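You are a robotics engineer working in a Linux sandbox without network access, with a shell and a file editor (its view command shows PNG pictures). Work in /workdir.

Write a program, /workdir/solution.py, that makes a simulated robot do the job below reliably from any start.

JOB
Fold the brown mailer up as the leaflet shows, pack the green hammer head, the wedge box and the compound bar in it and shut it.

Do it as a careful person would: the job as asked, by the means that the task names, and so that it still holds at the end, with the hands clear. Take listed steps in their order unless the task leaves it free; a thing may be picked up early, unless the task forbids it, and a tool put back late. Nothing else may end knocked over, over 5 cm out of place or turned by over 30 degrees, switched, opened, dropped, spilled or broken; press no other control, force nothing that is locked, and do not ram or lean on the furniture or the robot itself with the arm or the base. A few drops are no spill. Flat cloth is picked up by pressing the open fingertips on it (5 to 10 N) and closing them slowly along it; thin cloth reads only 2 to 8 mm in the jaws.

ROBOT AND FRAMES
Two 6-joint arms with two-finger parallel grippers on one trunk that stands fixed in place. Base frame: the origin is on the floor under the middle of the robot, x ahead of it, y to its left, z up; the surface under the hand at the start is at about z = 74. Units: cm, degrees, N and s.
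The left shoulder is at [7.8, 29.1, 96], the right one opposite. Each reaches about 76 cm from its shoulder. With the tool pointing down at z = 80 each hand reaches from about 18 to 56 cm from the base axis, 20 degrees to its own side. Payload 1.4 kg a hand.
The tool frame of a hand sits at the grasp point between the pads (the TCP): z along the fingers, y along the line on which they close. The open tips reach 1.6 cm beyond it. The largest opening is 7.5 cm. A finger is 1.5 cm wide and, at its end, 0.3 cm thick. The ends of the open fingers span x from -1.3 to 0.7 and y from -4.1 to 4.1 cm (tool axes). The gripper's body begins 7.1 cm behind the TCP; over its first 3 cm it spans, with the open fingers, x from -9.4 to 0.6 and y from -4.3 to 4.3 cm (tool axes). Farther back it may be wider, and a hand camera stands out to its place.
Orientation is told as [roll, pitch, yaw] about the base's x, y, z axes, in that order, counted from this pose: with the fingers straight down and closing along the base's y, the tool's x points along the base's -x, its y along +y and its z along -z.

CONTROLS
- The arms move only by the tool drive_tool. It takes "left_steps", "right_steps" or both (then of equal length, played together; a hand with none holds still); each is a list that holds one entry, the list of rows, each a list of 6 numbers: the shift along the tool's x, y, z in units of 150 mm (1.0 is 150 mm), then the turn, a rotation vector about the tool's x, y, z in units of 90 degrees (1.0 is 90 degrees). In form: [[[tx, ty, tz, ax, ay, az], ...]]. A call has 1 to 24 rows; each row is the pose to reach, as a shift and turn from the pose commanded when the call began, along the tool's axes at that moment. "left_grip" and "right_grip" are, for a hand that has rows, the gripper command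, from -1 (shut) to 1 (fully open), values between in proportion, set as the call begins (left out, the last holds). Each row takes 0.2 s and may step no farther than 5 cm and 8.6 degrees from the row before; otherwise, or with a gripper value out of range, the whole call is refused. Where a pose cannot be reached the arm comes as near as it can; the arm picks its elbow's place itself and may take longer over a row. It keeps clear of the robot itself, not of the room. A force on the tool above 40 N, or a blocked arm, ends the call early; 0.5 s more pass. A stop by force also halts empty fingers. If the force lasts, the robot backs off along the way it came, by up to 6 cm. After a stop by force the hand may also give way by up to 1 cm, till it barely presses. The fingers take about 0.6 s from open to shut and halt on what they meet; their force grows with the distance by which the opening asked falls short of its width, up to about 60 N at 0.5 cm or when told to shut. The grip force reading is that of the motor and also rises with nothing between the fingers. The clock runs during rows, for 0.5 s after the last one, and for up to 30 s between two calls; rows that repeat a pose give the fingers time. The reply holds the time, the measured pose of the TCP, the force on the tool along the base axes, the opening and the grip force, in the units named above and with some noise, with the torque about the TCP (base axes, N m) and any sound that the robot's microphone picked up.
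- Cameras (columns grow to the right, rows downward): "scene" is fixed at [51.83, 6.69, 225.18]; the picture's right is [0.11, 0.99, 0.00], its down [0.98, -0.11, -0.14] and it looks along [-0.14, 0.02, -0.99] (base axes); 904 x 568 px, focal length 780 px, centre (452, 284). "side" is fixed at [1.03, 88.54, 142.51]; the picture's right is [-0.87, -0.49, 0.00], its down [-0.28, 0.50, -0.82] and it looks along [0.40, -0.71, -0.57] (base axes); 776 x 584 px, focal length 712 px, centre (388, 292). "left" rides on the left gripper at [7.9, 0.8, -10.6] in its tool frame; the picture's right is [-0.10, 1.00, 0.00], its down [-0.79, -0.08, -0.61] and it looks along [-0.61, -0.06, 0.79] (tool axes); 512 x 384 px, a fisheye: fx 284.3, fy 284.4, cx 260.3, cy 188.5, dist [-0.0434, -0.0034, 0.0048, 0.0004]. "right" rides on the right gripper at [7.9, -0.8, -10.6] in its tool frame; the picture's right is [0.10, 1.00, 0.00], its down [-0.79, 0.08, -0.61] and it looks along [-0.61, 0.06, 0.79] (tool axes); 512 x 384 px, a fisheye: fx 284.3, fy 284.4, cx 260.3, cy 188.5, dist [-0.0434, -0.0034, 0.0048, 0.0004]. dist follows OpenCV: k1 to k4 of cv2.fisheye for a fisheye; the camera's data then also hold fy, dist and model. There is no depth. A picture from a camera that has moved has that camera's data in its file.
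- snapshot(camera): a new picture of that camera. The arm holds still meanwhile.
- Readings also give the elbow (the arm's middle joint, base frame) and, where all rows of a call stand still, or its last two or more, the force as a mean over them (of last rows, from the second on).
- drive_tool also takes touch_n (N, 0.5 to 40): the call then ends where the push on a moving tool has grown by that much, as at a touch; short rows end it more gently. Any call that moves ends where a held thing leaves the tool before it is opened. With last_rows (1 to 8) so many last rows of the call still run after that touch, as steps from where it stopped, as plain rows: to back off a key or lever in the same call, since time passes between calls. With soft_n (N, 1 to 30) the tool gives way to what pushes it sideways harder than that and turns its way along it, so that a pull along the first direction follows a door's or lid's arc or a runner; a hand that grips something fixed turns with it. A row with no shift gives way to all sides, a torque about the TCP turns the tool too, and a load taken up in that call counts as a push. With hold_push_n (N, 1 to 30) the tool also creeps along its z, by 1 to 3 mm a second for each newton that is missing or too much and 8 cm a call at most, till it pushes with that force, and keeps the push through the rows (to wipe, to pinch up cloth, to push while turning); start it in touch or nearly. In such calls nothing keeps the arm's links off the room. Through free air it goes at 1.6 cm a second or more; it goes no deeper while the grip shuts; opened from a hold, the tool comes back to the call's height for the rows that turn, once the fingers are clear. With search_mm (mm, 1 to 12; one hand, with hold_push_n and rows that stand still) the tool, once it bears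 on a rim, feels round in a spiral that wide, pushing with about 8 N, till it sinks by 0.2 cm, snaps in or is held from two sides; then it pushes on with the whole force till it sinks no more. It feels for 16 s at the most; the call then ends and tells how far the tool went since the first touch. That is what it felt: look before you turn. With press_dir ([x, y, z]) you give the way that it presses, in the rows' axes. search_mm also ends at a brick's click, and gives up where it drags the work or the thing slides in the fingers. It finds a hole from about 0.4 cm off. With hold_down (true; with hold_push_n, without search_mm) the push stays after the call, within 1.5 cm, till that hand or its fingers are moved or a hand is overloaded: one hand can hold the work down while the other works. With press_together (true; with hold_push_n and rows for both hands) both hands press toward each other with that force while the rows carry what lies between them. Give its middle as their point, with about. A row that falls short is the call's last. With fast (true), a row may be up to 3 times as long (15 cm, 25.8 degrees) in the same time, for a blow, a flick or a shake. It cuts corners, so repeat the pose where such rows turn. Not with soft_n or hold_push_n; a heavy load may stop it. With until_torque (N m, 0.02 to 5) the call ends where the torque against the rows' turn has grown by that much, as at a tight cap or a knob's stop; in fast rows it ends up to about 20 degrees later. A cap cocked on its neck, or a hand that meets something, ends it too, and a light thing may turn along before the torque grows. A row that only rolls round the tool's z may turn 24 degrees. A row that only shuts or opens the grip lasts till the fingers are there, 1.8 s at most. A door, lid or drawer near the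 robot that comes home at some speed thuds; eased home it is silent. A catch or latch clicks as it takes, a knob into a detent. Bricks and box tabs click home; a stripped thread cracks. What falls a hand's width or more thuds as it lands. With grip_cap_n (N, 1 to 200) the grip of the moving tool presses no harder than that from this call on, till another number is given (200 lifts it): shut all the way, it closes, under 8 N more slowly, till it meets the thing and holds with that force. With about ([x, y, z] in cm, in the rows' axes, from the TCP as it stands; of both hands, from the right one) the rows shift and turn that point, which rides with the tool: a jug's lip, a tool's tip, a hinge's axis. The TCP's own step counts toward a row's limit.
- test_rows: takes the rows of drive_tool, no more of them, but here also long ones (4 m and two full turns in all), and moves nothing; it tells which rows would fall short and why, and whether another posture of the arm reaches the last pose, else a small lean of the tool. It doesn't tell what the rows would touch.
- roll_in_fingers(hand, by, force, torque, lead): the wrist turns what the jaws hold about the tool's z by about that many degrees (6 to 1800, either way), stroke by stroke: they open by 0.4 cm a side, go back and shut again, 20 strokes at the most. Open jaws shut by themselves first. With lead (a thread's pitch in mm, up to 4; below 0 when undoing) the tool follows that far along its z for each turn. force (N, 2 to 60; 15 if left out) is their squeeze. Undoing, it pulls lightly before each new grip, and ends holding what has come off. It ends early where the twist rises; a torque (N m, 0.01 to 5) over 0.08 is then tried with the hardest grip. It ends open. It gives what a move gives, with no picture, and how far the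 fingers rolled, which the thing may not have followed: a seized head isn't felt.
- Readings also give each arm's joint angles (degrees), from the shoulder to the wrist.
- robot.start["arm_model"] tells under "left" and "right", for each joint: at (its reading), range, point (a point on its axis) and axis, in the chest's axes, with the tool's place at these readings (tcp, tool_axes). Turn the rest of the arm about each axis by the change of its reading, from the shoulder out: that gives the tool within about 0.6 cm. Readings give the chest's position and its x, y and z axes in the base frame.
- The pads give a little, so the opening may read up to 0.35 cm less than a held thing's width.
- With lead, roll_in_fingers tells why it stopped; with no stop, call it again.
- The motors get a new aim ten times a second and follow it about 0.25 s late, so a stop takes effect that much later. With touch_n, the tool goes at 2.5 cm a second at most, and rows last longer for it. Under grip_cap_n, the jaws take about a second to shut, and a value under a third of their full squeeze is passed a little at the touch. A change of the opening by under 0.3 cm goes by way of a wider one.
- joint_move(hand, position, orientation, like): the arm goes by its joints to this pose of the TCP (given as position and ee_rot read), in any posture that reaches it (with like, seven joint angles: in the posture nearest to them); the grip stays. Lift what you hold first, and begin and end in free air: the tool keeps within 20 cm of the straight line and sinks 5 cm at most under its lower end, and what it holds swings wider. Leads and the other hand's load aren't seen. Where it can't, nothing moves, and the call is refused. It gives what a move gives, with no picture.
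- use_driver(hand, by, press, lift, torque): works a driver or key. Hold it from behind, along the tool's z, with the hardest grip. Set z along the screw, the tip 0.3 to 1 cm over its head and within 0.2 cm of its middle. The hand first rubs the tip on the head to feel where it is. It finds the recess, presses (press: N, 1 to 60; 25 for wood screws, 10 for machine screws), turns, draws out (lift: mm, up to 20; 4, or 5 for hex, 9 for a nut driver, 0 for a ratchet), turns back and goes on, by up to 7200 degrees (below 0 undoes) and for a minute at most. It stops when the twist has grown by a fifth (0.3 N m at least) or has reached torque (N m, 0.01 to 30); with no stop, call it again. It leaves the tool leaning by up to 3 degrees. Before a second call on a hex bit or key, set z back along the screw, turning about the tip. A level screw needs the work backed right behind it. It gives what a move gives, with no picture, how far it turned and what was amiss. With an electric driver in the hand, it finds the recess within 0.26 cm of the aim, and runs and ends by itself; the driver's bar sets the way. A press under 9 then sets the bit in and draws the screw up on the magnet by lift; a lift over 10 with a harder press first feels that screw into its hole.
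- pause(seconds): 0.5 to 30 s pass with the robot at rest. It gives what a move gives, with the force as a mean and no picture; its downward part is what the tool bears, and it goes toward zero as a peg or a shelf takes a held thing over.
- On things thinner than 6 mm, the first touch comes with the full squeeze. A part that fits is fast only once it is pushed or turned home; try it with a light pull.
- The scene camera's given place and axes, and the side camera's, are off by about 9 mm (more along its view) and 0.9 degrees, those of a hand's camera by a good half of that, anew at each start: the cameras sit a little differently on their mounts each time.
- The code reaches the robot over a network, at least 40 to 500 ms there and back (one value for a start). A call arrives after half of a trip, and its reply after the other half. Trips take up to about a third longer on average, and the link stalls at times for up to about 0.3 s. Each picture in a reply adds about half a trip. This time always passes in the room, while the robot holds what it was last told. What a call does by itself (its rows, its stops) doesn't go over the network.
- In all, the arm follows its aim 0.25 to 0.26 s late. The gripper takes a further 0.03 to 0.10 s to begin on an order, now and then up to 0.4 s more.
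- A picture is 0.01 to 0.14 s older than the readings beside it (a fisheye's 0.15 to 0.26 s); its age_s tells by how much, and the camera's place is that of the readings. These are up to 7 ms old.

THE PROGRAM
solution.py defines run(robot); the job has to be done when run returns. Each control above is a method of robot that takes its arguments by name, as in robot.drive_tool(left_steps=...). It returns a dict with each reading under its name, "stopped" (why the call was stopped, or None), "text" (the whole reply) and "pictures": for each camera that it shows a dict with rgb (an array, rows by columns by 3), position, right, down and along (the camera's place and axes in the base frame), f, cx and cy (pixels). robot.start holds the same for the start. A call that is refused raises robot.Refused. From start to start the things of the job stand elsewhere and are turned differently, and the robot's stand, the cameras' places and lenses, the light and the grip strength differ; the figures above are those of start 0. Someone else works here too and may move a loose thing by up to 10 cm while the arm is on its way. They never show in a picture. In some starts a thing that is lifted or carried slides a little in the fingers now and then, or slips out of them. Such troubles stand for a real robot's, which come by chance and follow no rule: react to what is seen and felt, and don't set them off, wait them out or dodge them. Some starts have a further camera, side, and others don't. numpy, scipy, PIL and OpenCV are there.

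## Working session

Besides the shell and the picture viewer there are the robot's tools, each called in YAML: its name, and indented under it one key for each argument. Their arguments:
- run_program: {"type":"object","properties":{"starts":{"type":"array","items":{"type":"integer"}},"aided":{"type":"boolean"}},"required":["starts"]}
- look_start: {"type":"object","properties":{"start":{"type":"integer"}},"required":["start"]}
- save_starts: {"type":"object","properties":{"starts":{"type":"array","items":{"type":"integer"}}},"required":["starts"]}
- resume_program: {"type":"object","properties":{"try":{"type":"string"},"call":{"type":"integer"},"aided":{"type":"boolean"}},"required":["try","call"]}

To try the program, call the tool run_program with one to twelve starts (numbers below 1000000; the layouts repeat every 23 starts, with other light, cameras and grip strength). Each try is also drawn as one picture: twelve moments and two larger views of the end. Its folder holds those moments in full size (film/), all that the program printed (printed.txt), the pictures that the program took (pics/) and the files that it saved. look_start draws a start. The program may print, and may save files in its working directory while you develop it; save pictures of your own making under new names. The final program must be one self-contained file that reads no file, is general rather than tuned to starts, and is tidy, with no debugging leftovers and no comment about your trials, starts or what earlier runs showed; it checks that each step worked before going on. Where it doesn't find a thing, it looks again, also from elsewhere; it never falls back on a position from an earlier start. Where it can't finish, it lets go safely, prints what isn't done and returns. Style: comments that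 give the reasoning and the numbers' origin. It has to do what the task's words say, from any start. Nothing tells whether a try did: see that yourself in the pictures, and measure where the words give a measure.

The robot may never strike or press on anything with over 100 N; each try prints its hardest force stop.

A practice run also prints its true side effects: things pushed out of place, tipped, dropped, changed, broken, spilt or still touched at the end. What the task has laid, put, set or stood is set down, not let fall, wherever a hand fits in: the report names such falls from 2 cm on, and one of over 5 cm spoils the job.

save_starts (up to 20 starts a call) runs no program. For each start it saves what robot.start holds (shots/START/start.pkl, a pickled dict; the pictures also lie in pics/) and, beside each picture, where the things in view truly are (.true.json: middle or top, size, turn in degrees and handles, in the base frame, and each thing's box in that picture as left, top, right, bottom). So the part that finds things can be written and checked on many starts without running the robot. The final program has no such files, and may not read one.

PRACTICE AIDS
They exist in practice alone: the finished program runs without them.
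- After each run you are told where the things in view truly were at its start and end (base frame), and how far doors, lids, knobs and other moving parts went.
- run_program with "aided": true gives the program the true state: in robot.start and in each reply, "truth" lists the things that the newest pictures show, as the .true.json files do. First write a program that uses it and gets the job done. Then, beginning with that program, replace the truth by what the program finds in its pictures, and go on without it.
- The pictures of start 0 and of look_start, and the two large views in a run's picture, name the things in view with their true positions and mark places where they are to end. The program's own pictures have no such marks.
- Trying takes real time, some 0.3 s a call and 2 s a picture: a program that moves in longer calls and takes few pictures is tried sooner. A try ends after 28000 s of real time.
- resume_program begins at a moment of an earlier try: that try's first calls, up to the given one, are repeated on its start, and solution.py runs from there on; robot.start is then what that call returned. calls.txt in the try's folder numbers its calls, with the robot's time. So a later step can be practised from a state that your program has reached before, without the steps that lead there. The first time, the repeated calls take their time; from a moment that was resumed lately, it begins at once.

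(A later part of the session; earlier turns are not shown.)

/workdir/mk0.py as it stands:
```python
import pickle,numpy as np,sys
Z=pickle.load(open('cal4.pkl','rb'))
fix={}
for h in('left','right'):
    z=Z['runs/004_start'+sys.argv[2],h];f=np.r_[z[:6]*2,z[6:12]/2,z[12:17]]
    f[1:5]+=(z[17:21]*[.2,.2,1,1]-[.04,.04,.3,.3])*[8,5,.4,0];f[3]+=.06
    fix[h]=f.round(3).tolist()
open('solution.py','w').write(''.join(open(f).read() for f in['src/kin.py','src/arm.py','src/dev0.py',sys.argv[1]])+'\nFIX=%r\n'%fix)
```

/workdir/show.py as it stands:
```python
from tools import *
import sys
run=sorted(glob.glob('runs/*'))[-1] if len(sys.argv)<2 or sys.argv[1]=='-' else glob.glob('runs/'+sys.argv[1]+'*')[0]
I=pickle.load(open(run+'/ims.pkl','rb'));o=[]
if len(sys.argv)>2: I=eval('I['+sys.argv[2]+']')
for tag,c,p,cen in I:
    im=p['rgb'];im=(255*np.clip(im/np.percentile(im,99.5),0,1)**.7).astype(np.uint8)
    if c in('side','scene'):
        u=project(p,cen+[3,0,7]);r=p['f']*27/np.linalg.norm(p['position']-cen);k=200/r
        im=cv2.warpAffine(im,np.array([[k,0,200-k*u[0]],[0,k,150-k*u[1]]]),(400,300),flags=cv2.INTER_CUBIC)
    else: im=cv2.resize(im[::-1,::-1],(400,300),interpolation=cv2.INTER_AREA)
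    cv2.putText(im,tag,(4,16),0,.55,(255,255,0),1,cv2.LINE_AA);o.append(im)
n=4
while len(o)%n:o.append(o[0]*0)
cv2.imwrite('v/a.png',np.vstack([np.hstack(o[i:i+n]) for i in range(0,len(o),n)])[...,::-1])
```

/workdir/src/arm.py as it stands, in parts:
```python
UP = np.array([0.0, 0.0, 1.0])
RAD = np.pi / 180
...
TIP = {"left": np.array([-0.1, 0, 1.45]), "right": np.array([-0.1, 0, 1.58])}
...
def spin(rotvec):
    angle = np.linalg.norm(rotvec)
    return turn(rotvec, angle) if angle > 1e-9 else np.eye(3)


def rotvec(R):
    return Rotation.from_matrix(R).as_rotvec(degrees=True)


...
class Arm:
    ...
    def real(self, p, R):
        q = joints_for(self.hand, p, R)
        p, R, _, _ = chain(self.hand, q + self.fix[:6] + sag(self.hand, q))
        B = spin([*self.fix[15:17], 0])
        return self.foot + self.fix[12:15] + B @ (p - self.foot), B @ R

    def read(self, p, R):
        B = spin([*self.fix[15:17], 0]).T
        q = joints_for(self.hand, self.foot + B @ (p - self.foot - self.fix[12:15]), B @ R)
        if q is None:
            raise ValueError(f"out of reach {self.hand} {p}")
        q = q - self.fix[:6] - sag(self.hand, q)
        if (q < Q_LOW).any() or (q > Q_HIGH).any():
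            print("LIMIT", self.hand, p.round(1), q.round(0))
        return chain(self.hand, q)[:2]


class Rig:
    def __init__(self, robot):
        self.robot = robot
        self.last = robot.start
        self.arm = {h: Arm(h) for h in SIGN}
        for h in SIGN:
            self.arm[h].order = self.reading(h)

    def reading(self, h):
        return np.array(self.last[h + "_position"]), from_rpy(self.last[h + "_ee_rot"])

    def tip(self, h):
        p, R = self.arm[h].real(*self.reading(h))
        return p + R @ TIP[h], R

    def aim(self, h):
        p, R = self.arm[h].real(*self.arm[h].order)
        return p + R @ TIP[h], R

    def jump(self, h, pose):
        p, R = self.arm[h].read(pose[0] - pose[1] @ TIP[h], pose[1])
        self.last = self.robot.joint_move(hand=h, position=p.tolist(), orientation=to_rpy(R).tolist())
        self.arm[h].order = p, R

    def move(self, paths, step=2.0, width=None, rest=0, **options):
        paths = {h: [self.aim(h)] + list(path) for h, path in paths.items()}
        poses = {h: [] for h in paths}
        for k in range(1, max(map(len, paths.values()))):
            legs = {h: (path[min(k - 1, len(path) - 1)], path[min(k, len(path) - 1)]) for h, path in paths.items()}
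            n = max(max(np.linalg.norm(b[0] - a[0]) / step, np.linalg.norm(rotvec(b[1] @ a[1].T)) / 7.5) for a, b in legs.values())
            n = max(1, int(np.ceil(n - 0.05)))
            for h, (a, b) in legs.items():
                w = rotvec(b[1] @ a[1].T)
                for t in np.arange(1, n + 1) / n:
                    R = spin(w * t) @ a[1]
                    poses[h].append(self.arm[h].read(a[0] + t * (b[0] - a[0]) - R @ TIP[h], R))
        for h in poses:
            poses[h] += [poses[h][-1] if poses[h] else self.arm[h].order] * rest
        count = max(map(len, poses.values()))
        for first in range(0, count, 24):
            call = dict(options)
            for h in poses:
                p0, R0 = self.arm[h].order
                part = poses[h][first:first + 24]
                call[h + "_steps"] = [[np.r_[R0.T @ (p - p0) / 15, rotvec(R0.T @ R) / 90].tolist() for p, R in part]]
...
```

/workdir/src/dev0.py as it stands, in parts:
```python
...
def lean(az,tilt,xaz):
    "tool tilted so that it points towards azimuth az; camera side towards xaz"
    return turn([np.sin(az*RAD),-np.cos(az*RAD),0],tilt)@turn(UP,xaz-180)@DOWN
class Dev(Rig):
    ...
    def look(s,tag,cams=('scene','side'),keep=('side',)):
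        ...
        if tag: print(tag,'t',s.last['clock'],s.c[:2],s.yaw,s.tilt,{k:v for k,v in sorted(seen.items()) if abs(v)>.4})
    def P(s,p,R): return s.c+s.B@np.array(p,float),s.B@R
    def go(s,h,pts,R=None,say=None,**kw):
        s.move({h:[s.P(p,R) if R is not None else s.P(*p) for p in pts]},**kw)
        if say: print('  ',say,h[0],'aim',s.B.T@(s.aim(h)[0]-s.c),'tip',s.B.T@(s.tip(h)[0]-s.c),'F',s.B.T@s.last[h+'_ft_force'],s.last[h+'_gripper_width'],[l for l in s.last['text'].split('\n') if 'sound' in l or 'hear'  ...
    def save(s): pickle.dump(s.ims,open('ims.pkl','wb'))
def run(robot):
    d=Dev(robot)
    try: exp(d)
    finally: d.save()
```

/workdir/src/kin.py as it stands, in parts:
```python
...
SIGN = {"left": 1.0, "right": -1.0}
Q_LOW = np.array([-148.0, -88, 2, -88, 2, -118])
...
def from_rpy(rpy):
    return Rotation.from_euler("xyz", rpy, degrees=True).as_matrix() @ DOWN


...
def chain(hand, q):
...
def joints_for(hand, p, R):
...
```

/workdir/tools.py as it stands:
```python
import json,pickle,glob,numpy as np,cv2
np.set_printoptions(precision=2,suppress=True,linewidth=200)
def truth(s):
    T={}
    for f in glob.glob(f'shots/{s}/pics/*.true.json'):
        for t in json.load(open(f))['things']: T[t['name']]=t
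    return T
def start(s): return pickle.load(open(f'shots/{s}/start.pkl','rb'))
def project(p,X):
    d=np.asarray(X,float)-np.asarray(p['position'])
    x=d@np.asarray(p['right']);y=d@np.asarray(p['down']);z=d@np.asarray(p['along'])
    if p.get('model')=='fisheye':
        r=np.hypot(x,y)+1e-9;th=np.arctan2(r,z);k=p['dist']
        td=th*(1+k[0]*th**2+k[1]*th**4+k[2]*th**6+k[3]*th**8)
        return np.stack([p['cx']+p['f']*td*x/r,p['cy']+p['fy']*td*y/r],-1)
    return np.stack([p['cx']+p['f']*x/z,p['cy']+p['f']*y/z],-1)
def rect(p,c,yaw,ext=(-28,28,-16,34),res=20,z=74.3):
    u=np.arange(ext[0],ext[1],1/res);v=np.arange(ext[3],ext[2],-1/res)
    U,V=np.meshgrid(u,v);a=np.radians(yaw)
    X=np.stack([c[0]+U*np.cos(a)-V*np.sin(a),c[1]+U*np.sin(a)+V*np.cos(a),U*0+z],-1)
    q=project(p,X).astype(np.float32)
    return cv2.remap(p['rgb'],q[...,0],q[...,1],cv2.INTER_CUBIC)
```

```bash
cd /workdir && python3 - <<'E'
s=open('src/dev0.py').read()
s=s.replace('''def run(robot):
    d=Dev(robot)
    try: exp(d)
    finally: d.save()''','''class Spy:
    def __init__(s,robot): s.r=robot;s.start=robot.start;s.Refused=robot.Refused;s.log=[]
    def __getattr__(s,name):
        def f(**kw):
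            r=getattr(s.r,name)(**kw)
            s.log.append((name,kw,{k:v for k,v in r.items() if k!='pictures'}))
            for l in r['text'].split('\\n'):
                if l and not l.startswith(('left_','right_','chest','clock','taken')) and 'joints allow' not in l: print('   >>',l[:260])
            return r
        return f
def run(robot):
    spy=Spy(robot);d=Dev(spy)
    try: exp(d)
    finally: d.save();pickle.dump(spy.log,open('log.pkl','wb'))''')
open('src/dev0.py','w').write(s)
E
cat > e1.py <<'E'
def exp(d):
    L,Rr='left','right'
    def rep(h,tag):
        p,R=d.reading(h);q=joints_for(h,p,R);_,_,P,A=chain(h,q)
        tau=np.cross(A,p-P)@d.last[h+'_ft_force']/100+A@d.last[h+'_moment']
        print(tag,'dq',joints_for(h,*d.arm[h].order)-q,'tau',-tau)
    cams=dict(cams=('scene','side'),keep=('side',))
    R=lean(90,20,180)
    d.jump(L,d.P([-7,-14,6],R))
    H=lean(180,10,-90)
    d.jump(Rr,d.P([8,1,8],H));d.go(Rr,[[8,1,1],[8,1,-1]],H,width=0,say='hold');rep(Rr,'')
    d.go(Rr,[[8,1,-3.5]],H,say='hold');rep(Rr,'')
    d.last=d.robot.pause(seconds=5);rep(Rr,'pause')
    d.go(Rr,[[8,1,3]],H,say='up');rep(Rr,'')
    d.last=d.robot.pause(seconds=3);rep(Rr,'pause')
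    d.go(Rr,[[8,1,-4]],H,say='hold');rep(Rr,'')
    d.look(None)
    w=1.5
    y=R[:,1]*(1 if R[2,1]<0 else -1);off=-y*(w/2)
    arc=lambda a,r:np.array([-7,-6.15-r*np.cos(a*RAD),r*np.sin(a*RAD)])
    d.go(L,[arc(0,8)+off+[0,0,2]],R,width=w)
    d.go(L,[arc(0,8)+off-[0,0,.4],arc(0,3.7)+off-[0,0,.4]],R,step=.6,say='in');rep(L,'')
    last=0
    for a in(30,60):
        d.go(L,[arc(b,4.2)+off for b in np.linspace(last,a,4)[1:]],R,step=.5,say=str(a));last=a;rep(L,'')
        d.look('arc%d'%a,**cams)
    d.go(L,[arc(60,10)+off,arc(0,11)+[0,0,5]],R,say='off')
    d.look('off',**cams)
    R=lean(90,40,180)
    d.go(L,[arc(0,9)+[0,0,1]],R,width=0,say='')
    for a in(90,120,145,165):
        d.jump(L,d.P(arc(0,10)+[0,0,2],R))
        d.go(L,[arc(0,9)+[0,0,.5]]+[arc(b,5) for b in np.linspace(5,a-4,10)],R,step=1,say=str(a))
        d.look('push%d'%a,**cams)
        d.go(L,[arc(b,5) for b in np.linspace(a-4,40,6)]+[arc(15,10)],R,say='off')
        d.look('off',**cams)
        d.last=d.robot.pause(seconds=10)
        d.look('later',cams=('scene',))
E
python3 mk0.py e1.py 6
```

```text
(no output)
```

run_program:
  starts: [6]
  aided: true

```text
start 6: the program crashed; ended at 36 s after 25 calls; force stops 0; side effects: post box is still touched; picture: runs/007_start6/film.png
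truly, at the start (base frame, cm): brown mailer middle [41.8, -0.3, 74.1], turned -93.0 degrees; green hammer head middle [30.8, 34.7, 75.1], turned -45.0 degrees; brown mailer inside top [42.2, -0.3, 74.3], turned -93.0 degrees; wedge box middle [40.8, -37.6, 74.9], turned 99.0 degrees; compound bar middle [51.2, -18.5, 74.9], turned -165.0 degrees; brown mailer left front ear middle [33.0, 12.8, 74.1], turned to -0.0 degrees (shut 90.0, open 0.0); brown mailer front wall middle [32.3, 0.1, 74.1], turned to 0.0 degrees (shut 90.0, open 0.0); brown mailer left outer wall middle [42.4, 13.4, 74.1], turned to 0.0 degrees (shut 90.0, open 0.0); brown mailer left wall top middle [42.6, 17.0, 74.1], turned to 0.0 degrees (shut 90.0, open 0.0); brown mailer left inner wall middle [42.7, 20.7, 74.1], turned to 0.0 degrees (shut 90.0, open 0.0); brown mailer right front ear middle [31.8, -12.6, 74.1], turned to -0.0 degrees (shut 90.0, open 0.0); brown mailer left back ear middle [51.7, 12.0, 74.1], turned to 0.0 degrees (shut 90.0, open 0.0); brown mailer back wall middle [51.3, -0.8, 74.1], turned to -0.0 degrees (shut 90.0, open 0.0); brown mailer right wall top middle [41.0, -17.7, 74.1], turned to 0.0 degrees (shut 90.0, open 0.0); brown mailer right inner wall middle [40.8, -21.3, 74.1], turned to 0.0 degrees (shut 90.0, open 0.0); brown mailer right outer wall middle [41.2, -14.0, 74.1], turned to 0.0 degrees (shut 90.0, open 0.0)
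truly, at the end (base frame, cm): brown mailer middle [42.8, 0.1, 74.1], turned -97.0 degrees; green hammer head middle [30.8, 34.7, 75.1], turned -45.0 degrees; brown mailer inside top [43.2, 0.0, 74.3], turned -97.0 degrees; wedge box middle [40.8, -37.6, 74.9], turned 99.0 degrees; compound bar middle [51.2, -18.7, 74.9], turned -166.0 degrees; brown mailer right outer wall middle [41.0, -13.5, 74.1], turned to 0.0 degrees (shut 90.0, open 0.0); brown mailer right wall top middle [40.6, -17.2, 74.2], turned to 0.0 degrees (shut 90.0, open 0.0); brown mailer right back ear middle [50.4, -13.8, 74.2], turned to 0.1 degrees (shut 90.0, open 0.0); brown mailer left front ear middle [35.1, 13.9, 74.2], turned to 0.0 degrees (shut 90.0, open 0.0); brown mailer front wall middle [33.4, 1.3, 74.2], turned to 0.0 degrees (shut 90.0, open 0.0); brown mailer right front ear middle [31.9, -11.4, 74.2], turned to 0.0 degrees (shut 90.0, open 0.0); brown mailer back wall middle [52.2, -1.1, 74.1], turned to 0.0 degrees (shut 90.0, open 0.0); brown mailer right inner wall middle [40.1, -20.8, 74.2], turned to -0.0 degrees (shut 90.0, open 0.0); brown mailer left outer wall middle [44.5, 13.7, 74.2], turned to 0.1 degrees (shut 90.0, open 0.0); brown mailer right lid wing middle [60.0, -13.9, 74.2], turned to 0.0 degrees (shut 90.0, open 0.0); brown mailer lid middle [61.5, -2.3, 74.2], turned to -0.0 degrees (shut 90.0, open 0.0)
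truly, parts that move: brown mailer left front ear turns from 90 (shut) to 0 (open) degrees: -0 at the start, -0 to -0 on the way, 0 at the end; brown mailer front wall turns from 90 (shut) to 0 (open) degrees: 0 at the start, 0 to 0 on the way, 0 at the end; brown mailer left outer wall turns from 90 (shut) to 0 (open) degrees: 0 at the start, 0 to 0.1 on the way, 0.1 at the end; brown mailer left wall top turns from 90 (shut) to 0 (open) degrees: 0 at the start, 0 to 0 on the way, 0 at the end; brown mailer left inner wall turns from 90 (shut) to 0 (open) degrees: 0 at the start, 0 to 0 on the way, 0 at the end; brown mailer right front ear turns from 90 (shut) to 0 (open) degrees: -0 at the start, -0 to -0 on the way, 0 at the end; brown mailer left back ear turns from 90 (shut) to 0 (open) degrees: 0 at the start, 0 to 0 on the way, 0 at the end; brown mailer back wall turns from 90 (shut) to 0 (open) degrees: -0 at the start, -0 to -0 on the way, 0 at the end
 1.01 -3.5 ] tip [7.84 1.1  0.16] F [ 6.63 -4.16 16.8 ] 0.01 []
 dq [ 0.19  4.73  0.11 -4.33  0.67  0.07] tau [ 1.38  5.43  0.8  -2.07  0.08  0.2 ]
pause dq [ 0.26  4.7   0.2  -4.44  0.8   0.14] tau [ 0.81  5.05  1.13 -1.53  0.22  0.11]
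   up r aim [7.99 1.01 3.  ] tip [7.89 0.89 2.68] F [ 0.37 -1.28 -1.3 ] 0.01 []
 dq [ 0.06 -0.86  0.64 -0.38  0.64  0.06] tau [-0.19 -0.73 -0.68 -0.24  0.02  0.04]
pause dq [ 0.04 -0.81  0.54 -0.24  0.6   0.04] tau [ 0.06 -0.07  0.15  0.19 -0.01  0.01]
   hold r aim [ 7.99  1.01 -4.  ] tip [7.61 1.3  0.17] F [ 3.41 -2.02 17.  ] 0.01 []
 dq [ 0.08  4.63  1.62 -5.92  0.75  0.06] tau [ 0.71  6.29  2.12 -1.24  0.35  0.09]
   in l aim [-7.01 -9.15 -0.15] tip [ -7.46 -10.5    0.31] F [-1.87 -4.5   4.1 ] 1.51 []
 dq [-0.47  1.62 -0.36 -3.8   1.54 -0.59] tau [-0.45  0.35 -1.18 -0.99  0.14 -0.18]
   30 l aim [-7.01 -9.09  2.35] tip [-6.89 -9.54  1.95] F [-0.6  -0.03  0.2 ] 1.5 []
 dq [-0.25 -0.4  -0.19  0.09  0.9  -0.27] tau [ 0.14  0.01 -0.13 -0.08 -0.02 -0.01]
arc30 t 26.9 [42.8  0.1] -97.0 0 {}
   60 l aim [-7.01 -7.55  3.89] tip [-7.21 -7.74  3.67] F [-0.5  -0.87 -1.5 ] 1.5 []
 dq [-0.03 -0.11 -0.49  0.27 -0.16 -0.03] tau [ 0.04 -0.63 -0.68 -0.23  0.07 -0.1 ]
arc60 t 30.2 [42.8  0.1] -97.0 0 {}
   off l aim [ -7.01 -17.16   5.  ] tip [ -7.02 -17.07   4.92] F [-0.21  0.88  0.2 ] 1.5 []
off t 33.1 [42.8  0.1] -97.0 0 {}
   >> left hand out of reach, approached as far as the arm can: row 3 (row 3: the arm would meet the robot's body; short by 0.7 cm and 3.0 degrees)
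Traceback (most recent call last):
  File "solution.py", line 222, in run
    try: exp(d)
         ~~~^^^
  File "solution.py", line 255, in exp
    d.jump(L,d.P(arc(0,10)+[0,0,2],R))
    ~~~~~~^^^^^^^^^^^^^^^^^^^^^^^^^^^^
  File "solution.py", line 148, in jump
    self.last = self.robot.joint_move(hand=h, position=p.tolist(), orientation=to_rpy(R).tolist())
                ~~~~~~~~~~~~~~~~~~~~~^^^^^^^^^^^^^^^^^^^^^^^^^^^^^^^^^^^^^^^^^^^^^^^^^^^^^^^^^^^^^
  File "solution.py", line 214, in f
    r=getattr(s.r,name)(**kw)
Refused: it found no way there; nothing moved
```

```bash
cd /workdir && cat > e1.py <<'E'
def exp(d):
    L,Rr='left','right'
    cams=dict(cams=('scene','side','left'),keep=('side',))
    def test(name,hinge,az,xaz,W,hold,angles):
        H=lean(160,12,-60)
        d.jump(Rr,d.P([*hold,12],H));d.go(Rr,[[*hold,2],[*hold,-3.5]],H,width=7)
        d.look(None)
        e=np.array([np.cos(az*RAD),np.sin(az*RAD),0]);hinge=np.array([*hinge,0])
        R=lean(az,20,xaz);w=2
        y=R[:,1]*(1 if R[2,1]<0 else -1);off=-y*(w/2)
        arc=lambda a,r:hinge-e*r*np.cos(a*RAD)+UP*r*np.sin(a*RAD)
        d.jump(L,d.P(arc(0,W+1.2)+off+UP*12,R))
        d.go(L,[arc(0,W+1.2)+off+UP],R,width=w)
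        d.go(L,[arc(0,W+1.2)+off-[0,0,.3],arc(0,W-2)+off-[0,0,.3]],R,step=.6,say='in')
        last=0
        for a in(25,50):
            d.go(L,[arc(b,W-1.8)+off for b in np.linspace(last,a,4)[1:]],R,step=.5,say=str(a));last=a
            d.look(name+' arc%d'%a,**cams)
        d.go(L,[arc(50,W+3)+off,arc(15,W+3)],R)
        d.look('off',**cams)
        for a in angles:
            d.go(L,[arc(0,W+2)+UP*.3],R,width=0,rest=2)
            d.go(L,[(arc(b,W-1.5),lean(az,25+(b>90)*15,xaz)) for b in np.linspace(3,a-4,10)],step=1,say=str(a))
            d.look('push%d'%a,**cams)
            d.go(L,[(arc(b,W-1.5),lean(az,25+(b>90)*15,xaz)) for b in np.linspace(a-4,40,6)]+[(arc(20,W+3),R)])
            d.look('off',**cams)
        d.last=d.robot.pause(seconds=15)
        d.look('later',**cams)
        d.go(L,[arc(0,W+3)+UP*14],R);d.go(Rr,[[*hold,12]],H)
    for a in[('ear',(-10,9),0,-90,5.75,(3,7),(90,140)),('front',(-5,-6.15),90,180,6.7,(6,2),(90,120,150)),('side',(-10.3,0),0,-90,13.95,(7,0),())]:
        try: test(*a)
        except Exception as e: print('EXC',e)
E
python3 mk0.py e1.py 6
```

```text
(no output)
```

run_program:
  starts: [6]
  aided: true

```text
start 6: the program ran to its end; ended at 120 s after 79 calls; force stops 0; side effects: none; picture: runs/008_start6/film.png
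truly, at the start (base frame, cm): brown mailer middle [41.8, -0.3, 74.1], turned -93.0 degrees; green hammer head middle [30.8, 34.7, 75.1], turned -45.0 degrees; brown mailer inside top [42.2, -0.3, 74.3], turned -93.0 degrees; wedge box middle [40.8, -37.6, 74.9], turned 99.0 degrees; compound bar middle [51.2, -18.5, 74.9], turned -165.0 degrees; brown mailer left front ear middle [33.0, 12.8, 74.1], turned to -0.0 degrees (shut 90.0, open 0.0); brown mailer front wall middle [32.3, 0.1, 74.1], turned to 0.0 degrees (shut 90.0, open 0.0); brown mailer left outer wall middle [42.4, 13.4, 74.1], turned to 0.0 degrees (shut 90.0, open 0.0); brown mailer left wall top middle [42.6, 17.0, 74.1], turned to 0.0 degrees (shut 90.0, open 0.0); brown mailer left inner wall middle [42.7, 20.7, 74.1], turned to 0.0 degrees (shut 90.0, open 0.0); brown mailer right front ear middle [31.8, -12.6, 74.1], turned to -0.0 degrees (shut 90.0, open 0.0); brown mailer left back ear middle [51.7, 12.0, 74.1], turned to 0.0 degrees (shut 90.0, open 0.0); brown mailer back wall middle [51.3, -0.8, 74.1], turned to -0.0 degrees (shut 90.0, open 0.0); brown mailer right wall top middle [41.0, -17.7, 74.1], turned to 0.0 degrees (shut 90.0, open 0.0); brown mailer right inner wall middle [40.8, -21.3, 74.1], turned to 0.0 degrees (shut 90.0, open 0.0); brown mailer right outer wall middle [41.2, -14.0, 74.1], turned to 0.0 degrees (shut 90.0, open 0.0)
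truly, at the end (base frame, cm): brown mailer middle [42.8, 0.0, 74.1], turned -97.0 degrees; green hammer head middle [30.8, 34.7, 75.1], turned -45.0 degrees; brown mailer inside top [43.2, -0.1, 74.3], turned -97.0 degrees; wedge box middle [40.8, -37.6, 74.9], turned 99.0 degrees; compound bar middle [51.2, -18.8, 74.9], turned -167.0 degrees; brown mailer right outer wall middle [41.2, -13.6, 74.2], turned to 0.0 degrees (shut 90.0, open 0.0); brown mailer left inner wall middle [45.2, 20.8, 74.3], turned to 0.5 degrees (shut 90.0, open 0.0); brown mailer right wall top middle [40.8, -17.3, 74.2], turned to 0.0 degrees (shut 90.0, open 0.0); brown mailer right front ear middle [32.0, -11.6, 74.2], turned to 0.2 degrees (shut 90.0, open 0.0); brown mailer right back ear middle [50.6, -13.8, 74.2], turned to 0.2 degrees (shut 90.0, open 0.0); brown mailer front wall middle [33.4, 1.1, 74.2], turned to 0.0 degrees (shut 90.0, open 0.0); brown mailer back wall middle [52.2, -1.1, 74.2], turned to 0.0 degrees (shut 90.0, open 0.0); brown mailer left wall top middle [44.8, 17.2, 74.2], turned to 0.7 degrees (shut 90.0, open 0.0); brown mailer right inner wall middle [40.4, -20.9, 74.2], turned to -0.0 degrees (shut 90.0, open 0.0); brown mailer left outer wall middle [44.4, 13.6, 74.2], turned to 0.4 degrees (shut 90.0, open 0.0); brown mailer left back ear middle [53.6, 11.5, 74.2], turned to -0.0 degrees (shut 90.0, open 0.0)
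truly, parts that move: brown mailer left front ear turns from 90 (shut) to 0 (open) degrees: -0 at the start, -0 to -0 on the way, -0 at the end; brown mailer front wall turns from 90 (shut) to 0 (open) degrees: 0 at the start, 0 to 0 on the way, 0 at the end; brown mailer left outer wall turns from 90 (shut) to 0 (open) degrees: 0 at the start, 0 to 0.4 on the way, 0.4 at the end; brown mailer left wall top turns from 90 (shut) to 0 (open) degrees: 0 at the start, 0 to 0.7 on the way, 0.7 at the end; brown mailer left inner wall turns from 90 (shut) to 0 (open) degrees: 0 at the start, 0 to 0.5 on the way, 0.5 at the end; brown mailer right front ear turns from 90 (shut) to 0 (open) degrees: -0 at the start, -0 to 0.2 on the way, 0.2 at the end; brown mailer left back ear turns from 90 (shut) to 0 (open) degrees: 0 at the start, 0 to 0 on the way, -0 at the end; brown mailer back wall turns from 90 (shut) to 0 (open) degrees: -0 at the start, -0 to -0 on the way, 0 at the end
EXC out of reach right [48.42 -4.01 87.53]
   in l aim [-5.01 -9.92  0.04] tip [ -5.13 -10.77   0.37] F [-0.98 -2.35  2.8 ] 1.95 []
   25 l aim [-5.01 -9.66  2.41] tip [-5.09 -9.99  2.03] F [ 0.4  -0.08 -1.2 ] 1.93 []
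front arc25 t 13.1 [42.6  0. ] -96.0 0 {}
   50 l aim [-5.01 -8.37  4.09] tip [-5.13 -8.54  3.74] F [-2.95 -2.52  0.  ] 1.93 []
front arc50 t 16.6 [42.6  0. ] -96.0 0 {}
off t 20.0 [42.6  0. ] -96.0 0 {}
   90 l aim [-5.01 -6.52  5.18] tip [-5.01 -6.59  5.4 ] F [-1.46 -1.46  0.3 ] 0.01 []
push90 t 26.1 [42.6  0. ] -96.0 0 {}
off t 29.7 [42.6  0. ] -96.0 0 {}
   120 l aim [-5.01 -3.88  4.67] tip [-5.04 -4.06  4.74] F [-1.8  -1.09  1.1 ] 0.01 []
push120 t 37.6 [42.6  0. ] -96.0 0 {}
off t 41.4 [42.6  0. ] -96.0 0 {}
   150 l aim [-5.01 -1.85  2.9 ] tip [-5.07 -2.1   3.07] F [-1.95 -2.52  1.5 ] 0.01 []
push150 t 49.3 [42.8  0. ] -97.0 0 {}
off t 53.2 [42.8  0. ] -97.0 0 {}
later t 70.2 [42.8  0. ] -97.0 0 {}
   in l aim [-21.31  -0.01   0.04] tip [-23.12   0.4    0.4 ] F [-4.69  2.95  3.9 ] 2.03 []
   25 l aim [-20.37  -0.01   5.48] tip [-20.82  -0.1    5.02] F [-0.75  4.44 -1.2 ] 2.01 []
side arc25 t 89.5 [42.8  0. ] -97.0 0 {'liw': 0.5, 'lwt': 0.7}
   50 l aim [-17.17  -0.01   9.65] tip [-17.54  -0.23   9.23] F [-0.24 -0.53 -0.2 ] 2.01 []
side arc50 t 93.8 [42.8  0. ] -97.0 0 {'liw': 0.5, 'lwt': 0.7}
off t 97.4 [42.8  0. ] -97.0 0 {'liw': 0.5, 'lwt': 0.7}
later t 114.3 [42.8  0. ] -97.0 0 {'liw': 0.5, 'lwt': 0.7}
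```

```bash
cd /workdir && python3 show.py; head -32 $(ls -d runs/* | tail -1)/printed.txt
```

```text
EXC out of reach right [48.42 -4.01 87.53]
   in l aim [-5.01 -9.92  0.04] tip [ -5.13 -10.77   0.37] F [-0.98 -2.35  2.8 ] 1.95 []
   25 l aim [-5.01 -9.66  2.41] tip [-5.09 -9.99  2.03] F [ 0.4  -0.08 -1.2 ] 1.93 []
front arc25 t 13.1 [42.6  0. ] -96.0 0 {}
   50 l aim [-5.01 -8.37  4.09] tip [-5.13 -8.54  3.74] F [-2.95 -2.52  0.  ] 1.93 []
front arc50 t 16.6 [42.6  0. ] -96.0 0 {}
off t 20.0 [42.6  0. ] -96.0 0 {}
   90 l aim [-5.01 -6.52  5.18] tip [-5.01 -6.59  5.4 ] F [-1.46 -1.46  0.3 ] 0.01 []
push90 t 26.1 [42.6  0. ] -96.0 0 {}
off t 29.7 [42.6  0. ] -96.0 0 {}
   120 l aim [-5.01 -3.88  4.67] tip [-5.04 -4.06  4.74] F [-1.8  -1.09  1.1 ] 0.01 []
push120 t 37.6 [42.6  0. ] -96.0 0 {}
off t 41.4 [42.6  0. ] -96.0 0 {}
   150 l aim [-5.01 -1.85  2.9 ] tip [-5.07 -2.1   3.07] F [-1.95 -2.52  1.5 ] 0.01 []
push150 t 49.3 [42.8  0. ] -97.0 0 {}
off t 53.2 [42.8  0. ] -97.0 0 {}
later t 70.2 [42.8  0. ] -97.0 0 {}
   in l aim [-21.31  -0.01   0.04] tip [-23.12   0.4    0.4 ] F [-4.69  2.95  3.9 ] 2.03 []
   25 l aim [-20.37  -0.01   5.48] tip [-20.82  -0.1    5.02] F [-0.75  4.44 -1.2 ] 2.01 []
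side arc25 t 89.5 [42.8  0. ] -97.0 0 {'liw': 0.5, 'lwt': 0.7}
   50 l aim [-17.17  -0.01   9.65] tip [-17.54  -0.23   9.23] F [-0.24 -0.53 -0.2 ] 2.01 []
side arc50 t 93.8 [42.8  0. ] -97.0 0 {'liw': 0.5, 'lwt': 0.7}
off t 97.4 [42.8  0. ] -97.0 0 {'liw': 0.5, 'lwt': 0.7}
later t 114.3 [42.8  0. ] -97.0 0 {'liw': 0.5, 'lwt': 0.7}
```

```bash
cd /workdir && cat > stiff.py <<'E'
exec(open('src/kin.py').read()+open('src/arm.py').read())
from tools import *
import sys
X=[];Y=[]
for f in glob.glob('runs/*/log.pkl'):
    order={}
    for name,kw,r in pickle.load(open(f,'rb')):
        if name=='joint_move': order[kw['hand']]=np.array(kw['position']),from_rpy(kw['orientation'])
        if name=='drive_tool':
            for h in SIGN:
                if h+'_steps' in kw and h in order:
                    w=np.array(kw[h+'_steps'][0][-1]);p,R=order[h];order[h]=p+R@w[:3]*15,R@spin(w[3:]*90)
            if 'short by' in r['text'] or r['stopped']: order={}
        if 'clock' in r:
            for h in order:
                p,R=np.array(r[h+'_position']),from_rpy(r[h+'_ee_rot']);q=joints_for(h,p,R);_,_,P,A=chain(h,q)
                Y.append(-(np.cross(A,p-P)@r[h+'_ft_force']/100+A@r[h+'_moment']));X.append(joints_for(h,*order[h])-q)
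X=np.array(X);Y=np.array(Y)
for j in range(6):
    k=X[:,j]@Y[:,j]/(X[:,j]@X[:,j]);print(j+1,'kp',round(k/RAD,1),'res',np.std(Y[:,j]-k*X[:,j]).round(2),'dq pct',np.percentile(abs(X[:,j]),[30,50,90,100]))
E
python3 - <<'E'
s=open('src/arm.py').read()
s=s.replace('''SAG =''','''STIFFNESS = np.array([80, 80, 80, 10, 10, 10]) * RAD
SAG =''')
s=s.replace('''    def read(self, p, R):''','''    def read(self, p, R, push=None):''')
s=s.replace('''        if (q < Q_LOW)''','''        if push is not None:
            p, R, P, A = chain(self.hand, q)
            q = q + np.cross(A, p + R @ TIP[self.hand] - P) @ push / 100 / STIFFNESS
        if (q < Q_LOW)''')
s=s.replace('''    def aim(self, h):
        p, R = self.arm[h].real(*self.arm[h].order)
        return p + R @ TIP[h], R
''','''    def aim(self, h):
        return self.arm[h].aim
''')
s=s.replace('''        self.arm[h].order = p, R

''','''        self.arm[h].order = p, R
        self.arm[h].aim = (*pose[:2], np.zeros(3))

''')
s=s.replace('''- R @ TIP[h], R))
''','''- R @ TIP[h], R, a[2] + t * (b[2] - a[2])))
                self.arm[h].aim = b
''')
s=s.replace('''                    self.arm[h].order = self.reading(h)
                return''','''                    self.arm[h].order = self.reading(h)
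                    self.arm[h].aim = (*self.tip(h), np.zeros(3))
                return''')
s=s.replace('''np.linalg.norm(rotvec(b[1] @ a[1].T)) / 7.5) for''','''np.linalg.norm(rotvec(b[1] @ a[1].T)) / 7.5 + np.linalg.norm(b[2] - a[2]) / 4) for''')
open('src/arm.py','w').write(s)
s=open('src/dev0.py').read()
s=s.replace("def P(s,p,R): return s.c+s.B@np.array(p,float),s.B@R","def P(s,p,R,F=(0,0,0)): return s.c+s.B@np.array(p,float),s.B@R,s.B@np.array(F,float)")
s=s.replace("say=None,**kw","say=None,F=(0,0,0),**kw").replace("s.P(p,R) if","s.P(p,R,F) if")
s=s.replace("s.last[h+'_gripper_width'],[l for l in s.last['text'].split('\\n') if 'sound' in l or 'hear' in l])","s.last[h+'_gripper_width'])")
open('src/dev0.py','w').write(s)
E
python3 stiff.py
cat > e1.py <<'E'
def exp(d):
    L,Rr='left','right'
    H=lean(160,12,-60);hold=(3,0)
    d.jump(L,d.P([-26,0,12],lean(0,0,-90)))
    d.jump(Rr,d.P([*hold,8],H));d.go(Rr,[[*hold,1]],H,width=7);d.go(Rr,[[*hold,0]],H,rest=2);d.go(Rr,[[*hold,0]],H,F=(0,0,-18),say='hold')
    d.look('held')
    for k,(tilt,f,step) in enumerate([(20,3,.6),(0,3,.6),(-10,3,.6),(40,3,.6),(10,6,.6)]):
        v=(-1.5,0,1.5,-.7,.7)[k]
        R=lean(0,tilt,-90);w=2
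        y=R[:,1]*(1 if R[0,1]<0 else -1);off=-y*(w/2)+UP*.27*max(0,np.sin(tilt*RAD))
        if tilt<0: w=0;off=np.array([-.27,0,0])
        pt=lambda u,z:np.array([u,v,z])+off
        d.go(L,[pt(-25,4)],R,width=w);d.look(None,cams=('scene',))
        d.go(L,[pt(-25,.5),pt(-25,-.2),pt(-24.25,-.2)],R,step=.8)
        d.go(L,[pt(-24.25,-.2)],R,F=(f,0,0),rest=2,say='in %d %d'%(tilt,f))
        for z in (.6,1.2,2,3,4.5):
            d.go(L,[pt(-24.25+z*z/22,z)],R,F=(f,0,0),step=.4)
            d.look(None,cams=('left',));print('    ',z,d.B.T@(d.tip(L)[0]-d.c)-off,[d.ang.get(k) for k in('low','lwt','liw')],d.c[:2])
            if z==1.2: d.look('z',cams=('left',),keep=('left',))
            if z>1 and d.ang['liw']<1.2: break
        d.go(L,[pt(-27,5),pt(-27,10),pt(-22,10)],R);d.look('off',cams=('left',))
        d.go(L,[pt(-22,0.2),pt(-22,4)],R)
E
python3 mk0.py e1.py 6
```

```text
1 kp 45.2 res 0.33 dq pct [0.08 0.13 0.31 1.43]
2 kp 69.7 res 0.55 dq pct [0.46 0.77 5.12 5.17]
3 kp 66.9 res 0.72 dq pct [0.33 0.49 1.59 2.23]
4 kp 15.4 res 0.4 dq pct [0.17 0.58 6.21 6.52]
5 kp 14.2 res 0.12 dq pct [0.17 0.29 0.78 2.46]
6 kp 8.4 res 0.06 dq pct [0.06 0.21 0.45 1.  ]
```

run_program:
  starts: [6]
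  aided: true

```text
start 6: the program ran to its end; ended at 85 s after 75 calls; force stops 0; side effects: post box is still touched; picture: runs/009_start6/film.png
truly, at the start (base frame, cm): brown mailer middle [41.8, -0.3, 74.1], turned -93.0 degrees; green hammer head middle [30.8, 34.7, 75.1], turned -45.0 degrees; brown mailer inside top [42.2, -0.3, 74.3], turned -93.0 degrees; wedge box middle [40.8, -37.6, 74.9], turned 99.0 degrees; compound bar middle [51.2, -18.5, 74.9], turned -165.0 degrees; brown mailer left front ear middle [33.0, 12.8, 74.1], turned to -0.0 degrees (shut 90.0, open 0.0); brown mailer front wall middle [32.3, 0.1, 74.1], turned to 0.0 degrees (shut 90.0, open 0.0); brown mailer left outer wall middle [42.4, 13.4, 74.1], turned to 0.0 degrees (shut 90.0, open 0.0); brown mailer left wall top middle [42.6, 17.0, 74.1], turned to 0.0 degrees (shut 90.0, open 0.0); brown mailer left inner wall middle [42.7, 20.7, 74.1], turned to 0.0 degrees (shut 90.0, open 0.0); brown mailer right front ear middle [31.8, -12.6, 74.1], turned to -0.0 degrees (shut 90.0, open 0.0); brown mailer left back ear middle [51.7, 12.0, 74.1], turned to 0.0 degrees (shut 90.0, open 0.0); brown mailer back wall middle [51.3, -0.8, 74.1], turned to -0.0 degrees (shut 90.0, open 0.0); brown mailer right wall top middle [41.0, -17.7, 74.1], turned to 0.0 degrees (shut 90.0, open 0.0); brown mailer right inner wall middle [40.8, -21.3, 74.1], turned to 0.0 degrees (shut 90.0, open 0.0); brown mailer right outer wall middle [41.2, -14.0, 74.1], turned to 0.0 degrees (shut 90.0, open 0.0)
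truly, at the end (base frame, cm): brown mailer middle [41.8, -0.4, 74.1], turned -93.0 degrees; green hammer head middle [30.8, 34.7, 75.1], turned -45.0 degrees; brown mailer inside top [42.2, -0.4, 74.3], turned -93.0 degrees; wedge box middle [40.8, -37.6, 74.9], turned 99.0 degrees; compound bar middle [51.2, -18.5, 74.9], turned -165.0 degrees; brown mailer left inner wall middle [42.7, 20.6, 74.4], turned to 1.2 degrees (shut 90.0, open 0.0); brown mailer left wall top middle [42.6, 17.0, 74.2], turned to 1.2 degrees (shut 90.0, open 0.0); brown mailer left outer wall middle [42.4, 13.3, 74.2], turned to 0.3 degrees (shut 90.0, open 0.0); brown mailer front wall middle [32.3, 0.1, 74.2], turned to 0.0 degrees (shut 90.0, open 0.0); brown mailer back wall middle [51.3, -0.8, 74.1], turned to 0.0 degrees (shut 90.0, open 0.0); brown mailer right outer wall middle [41.2, -14.1, 74.2], turned to 0.0 degrees (shut 90.0, open 0.0); brown mailer right back ear middle [50.6, -13.5, 74.2], turned to 0.0 degrees (shut 90.0, open 0.0); brown mailer right front ear middle [31.9, -12.7, 74.2], turned to 0.0 degrees (shut 90.0, open 0.0); brown mailer left back ear middle [51.7, 12.0, 74.2], turned to 0.0 degrees (shut 90.0, open 0.0); brown mailer left front ear middle [33.0, 12.8, 74.2], turned to -0.0 degrees (shut 90.0, open 0.0); brown mailer right wall top middle [41.0, -17.7, 74.2], turned to -0.0 degrees (shut 90.0, open 0.0)
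truly, parts that move: brown mailer left front ear turns from 90 (shut) to 0 (open) degrees: -0 at the start, -0 to -0 on the way, -0 at the end; brown mailer front wall turns from 90 (shut) to 0 (open) degrees: 0 at the start, 0 to 0 on the way, 0 at the end; brown mailer left outer wall turns from 90 (shut) to 0 (open) degrees: 0 at the start, 0 to 5.4 on the way, 0.3 at the end; brown mailer left wall top turns from 90 (shut) to 0 (open) degrees: 0 at the start, -0.2 to 4.6 on the way, 1.2 at the end; brown mailer left inner wall turns from 90 (shut) to 0 (open) degrees: 0 at the start, -0.2 to 4.3 on the way, 1.2 at the end; brown mailer right front ear turns from 90 (shut) to 0 (open) degrees: -0 at the start, -0 to -0 on the way, 0 at the end; brown mailer left back ear turns from 90 (shut) to 0 (open) degrees: 0 at the start, 0 to 0 on the way, 0 at the end; brown mailer back wall turns from 90 (shut) to 0 (open) degrees: -0 at the start, -0 to -0 on the way, 0 at the end
   hold r aim [ 3. -0.  0.] tip [3.15 0.18 0.59] F [ 0.15 -2.8  21.2 ] 6.99
held t 8.3 [41.8 -0.3] -93.0 0 {}
   in 20 3 l aim [-23.31  -1.5    0.23] tip [-23.15  -1.4    0.52] F [-3.52  0.32  0.6 ] 1.99
     0.6 [-24.07  -1.47   0.26] [0.7, -0.0, -0.0] [41.8 -0.3]
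     1.2 [-23.12  -1.56   1.29] [0.7, -0.0, -0.0] [41.8 -0.3]
z t 17.3 [41.8 -0.3] -93.0 0 {'low': 0.7}
off t 20.7 [41.8 -0.3] -93.0 0 {'low': 0.7}
   in 0 3 l aim [-23.25  -0.    -0.2 ] tip [-23.     0.12   0.26] F [-3.2  -0.07  3.5 ] 2.01
     0.6 [-22.98  -0.08   0.43] [0.0, -0.0, 0.0] [41.8 -0.3]
     1.2 [-22.94  -0.11   0.72] [0.0, -0.0, 0.0] [41.8 -0.3]
z t 31.2 [41.8 -0.3] -93.0 0 {}
off t 34.5 [41.8 -0.3] -93.0 0 {}
   in -10 3 l aim [-24.52   1.5   -0.2 ] tip [-24.54   1.63   0.01] F [-2.65  0.86  1.8 ] 0.01
     0.6 [-24.28   1.59   0.27] [0.7, 0.1, 0.0] [41.8 -0.3]
     1.2 [-24.21   1.6    0.89] [1.8, 1.5, 1.4] [41.8 -0.3]
z t 45.2 [41.8 -0.3] -93.0 0 {'liw': 1.4, 'low': 1.8, 'lwt': 1.5}
     2 [-24.11   1.55   1.67] [3.9, 2.8, 2.6] [41.8 -0.3]
     3 [-23.97   1.59   2.5 ] [5.4, 4.6, 4.3] [41.8 -0.3]
     4.5 [-22.22   1.42   4.14] [0.2, -0.2, -0.2] [41.8 -0.3]
off t 53.6 [41.8 -0.3] -93.0 0 {}
   in 40 3 l aim [-23.48  -0.7    0.62] tip [-23.26  -0.62   1.06] F [-2.58  1.47  1.8 ] 2.03
     0.6 [-23.83  -0.84   0.66] [0.1, -0.1, -0.0] [41.8 -0.4]
     1.2 [-23.36  -0.83   1.36] [0.1, -0.1, -0.0] [41.8 -0.4]
z t 65.1 [41.8 -0.4] -93.0 0 {}
off t 68.4 [41.8 -0.4] -93.0 0 {}
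   in 10 6 l aim [-23.27   0.7    0.02] tip [-22.98   0.74   0.32] F [-5.45 -1.09 -0.2 ] 2.04
     0.6 [-23.97   0.73   0.33] [0.8, -0.1, -0.0] [41.8 -0.4]
     1.2 [-23.94   0.73   0.95] [2.1, 1.3, 1.1] [41.8 -0.4]
z t 79.3 [41.8 -0.4] -93.0 0 {'liw': 1.1, 'low': 2.1, 'lwt': 1.3}
off t 82.8 [41.8 -0.4] -93.0 0 {'liw': 1.2, 'lwt': 1.2}
```

```bash
cd /workdir && python3 show.py; head -c -1400 $(ls -d runs/* | tail -1)/printed.txt
```

```text
   hold r aim [ 3. -0.  0.] tip [3.15 0.18 0.59] F [ 0.15 -2.8  21.2 ] 6.99
held t 8.3 [41.8 -0.3] -93.0 0 {}
   in 20 3 l aim [-23.31  -1.5    0.23] tip [-23.15  -1.4    0.52] F [-3.52  0.32  0.6 ] 1.99
     0.6 [-24.07  -1.47   0.26] [0.7, -0.0, -0.0] [41.8 -0.3]
     1.2 [-23.12  -1.56   1.29] [0.7, -0.0, -0.0] [41.8 -0.3]
z t 17.3 [41.8 -0.3] -93.0 0 {'low': 0.7}
off t 20.7 [41.8 -0.3] -93.0 0 {'low': 0
```

```bash
cd /workdir && python3 stiff.py; sed -i 's/\[80, 80, 80, 10, 10, 10\]/[72, 72, 72, 13, 12, 10]/' src/arm.py
cat > e1.py <<'E'
def exp(d):
    L,Rr='left','right'
    cams=dict(cams=('scene','side','left'),keep=('side',))
    def test(name,hinge,az,xaz,W,hold,angles,lifts,r,H,f):
        d.jump(Rr,d.P([*hold,8],H));d.go(Rr,[[*hold,1]],H,width=7);d.go(Rr,[[*hold,0]],H,rest=2);d.go(Rr,[[*hold,0]],H,F=(0,0,-22))
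        e=np.array([np.cos(az*RAD),np.sin(az*RAD),0]);hinge=np.array([*hinge,0])
        R=lean(az,8,xaz);w=3.5
        y=R[:,1]*(1 if R[2,1]<0 else -1);off=-y*(w/2)
        arc=lambda a,r:hinge-e*r*np.cos(a*RAD)+UP*r*np.sin(a*RAD)
        d.jump(L,d.P(arc(0,W+1)+off+UP*12,R))
        d.look(None)
        d.go(L,[arc(0,W+.6)+off+UP],R,width=w)
        d.go(L,[(arc(0,W+.6)+off,R),(arc(0,W+.6)+off,R,-3*UP),(arc(0,W)+off,R,-3*UP+e*2),(arc(0,W)+off,R,-3*UP+e*f)],step=.6,say='in')
        last=0
        for a in lifts:
            d.go(L,[(arc(b,W)+off,R,-f*(arc(b,1)-hinge)) for b in np.linspace(last,a,4)],step=.7,say=str(a));last=a
            d.look(name+' arc%d'%a,cams=('left',),keep=('left',))
        d.go(L,[arc(a,W)+off,arc(a*.5,W+.2)+off,arc(a*.3,W+1.5)+off],R,step=.3)
        d.look('off',**cams)
        for a in angles:
            R2=lean(az,30,xaz)
            d.go(L,[arc(0,W+1.5)+UP*.6,arc(0,W+1.5)+UP*.1,arc(0,W-2.5)+UP*.1],R2,width=1.5,step=.6)
            d.go(L,[(arc(b,r),lean(az,30+(b>90)*15,xaz)) for b in np.linspace(6,a-4,10)],step=1,say=str(a),width=0 if a>60 else 3)
            d.look('push%d'%a,**cams)
            d.go(L,[(arc(b,r),lean(az,30+(b>90)*15,xaz)) for b in np.linspace(a-4,10,6)]+[(arc(8,W+3),R2)],width=0 if a>60 else 3)
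            d.look('off',**cams)
        d.last=d.robot.pause(seconds=15)
        d.look('later',**cams)
        d.go(L,[arc(0,W+3)+UP*14],R);d.go(Rr,[[*hold,8]],H)
    for a in[('front',(-3,-6.15),90,180,6.7,(7,2),(60,90,120,150),(15,30,50),5,lean(160,15,-60),6),('side',(-10.3,0),0,-90,13.95,(7,2),(60,90,120),(10,),5,lean(160,15,-60),6)]:
        try: test(*a)
        except Exception as e: print('EXC',e)
E
python3 mk0.py e1.py 6
```

```text
1 kp 63.2 res 0.31 dq pct [0.13 0.22 0.52 1.61]
2 kp 76.3 res 0.63 dq pct [0.45 0.75 5.82 5.95]
3 kp 58.7 res 0.63 dq pct [0.32 0.63 3.79 3.81]
4 kp 15.1 res 0.41 dq pct [0.28 0.7  5.2  6.52]
5 kp 11.0 res 0.13 dq pct [0.12 0.2  1.53 5.34]
6 kp 8.3 res 0.05 dq pct [0.15 0.34 0.53 1.47]
```

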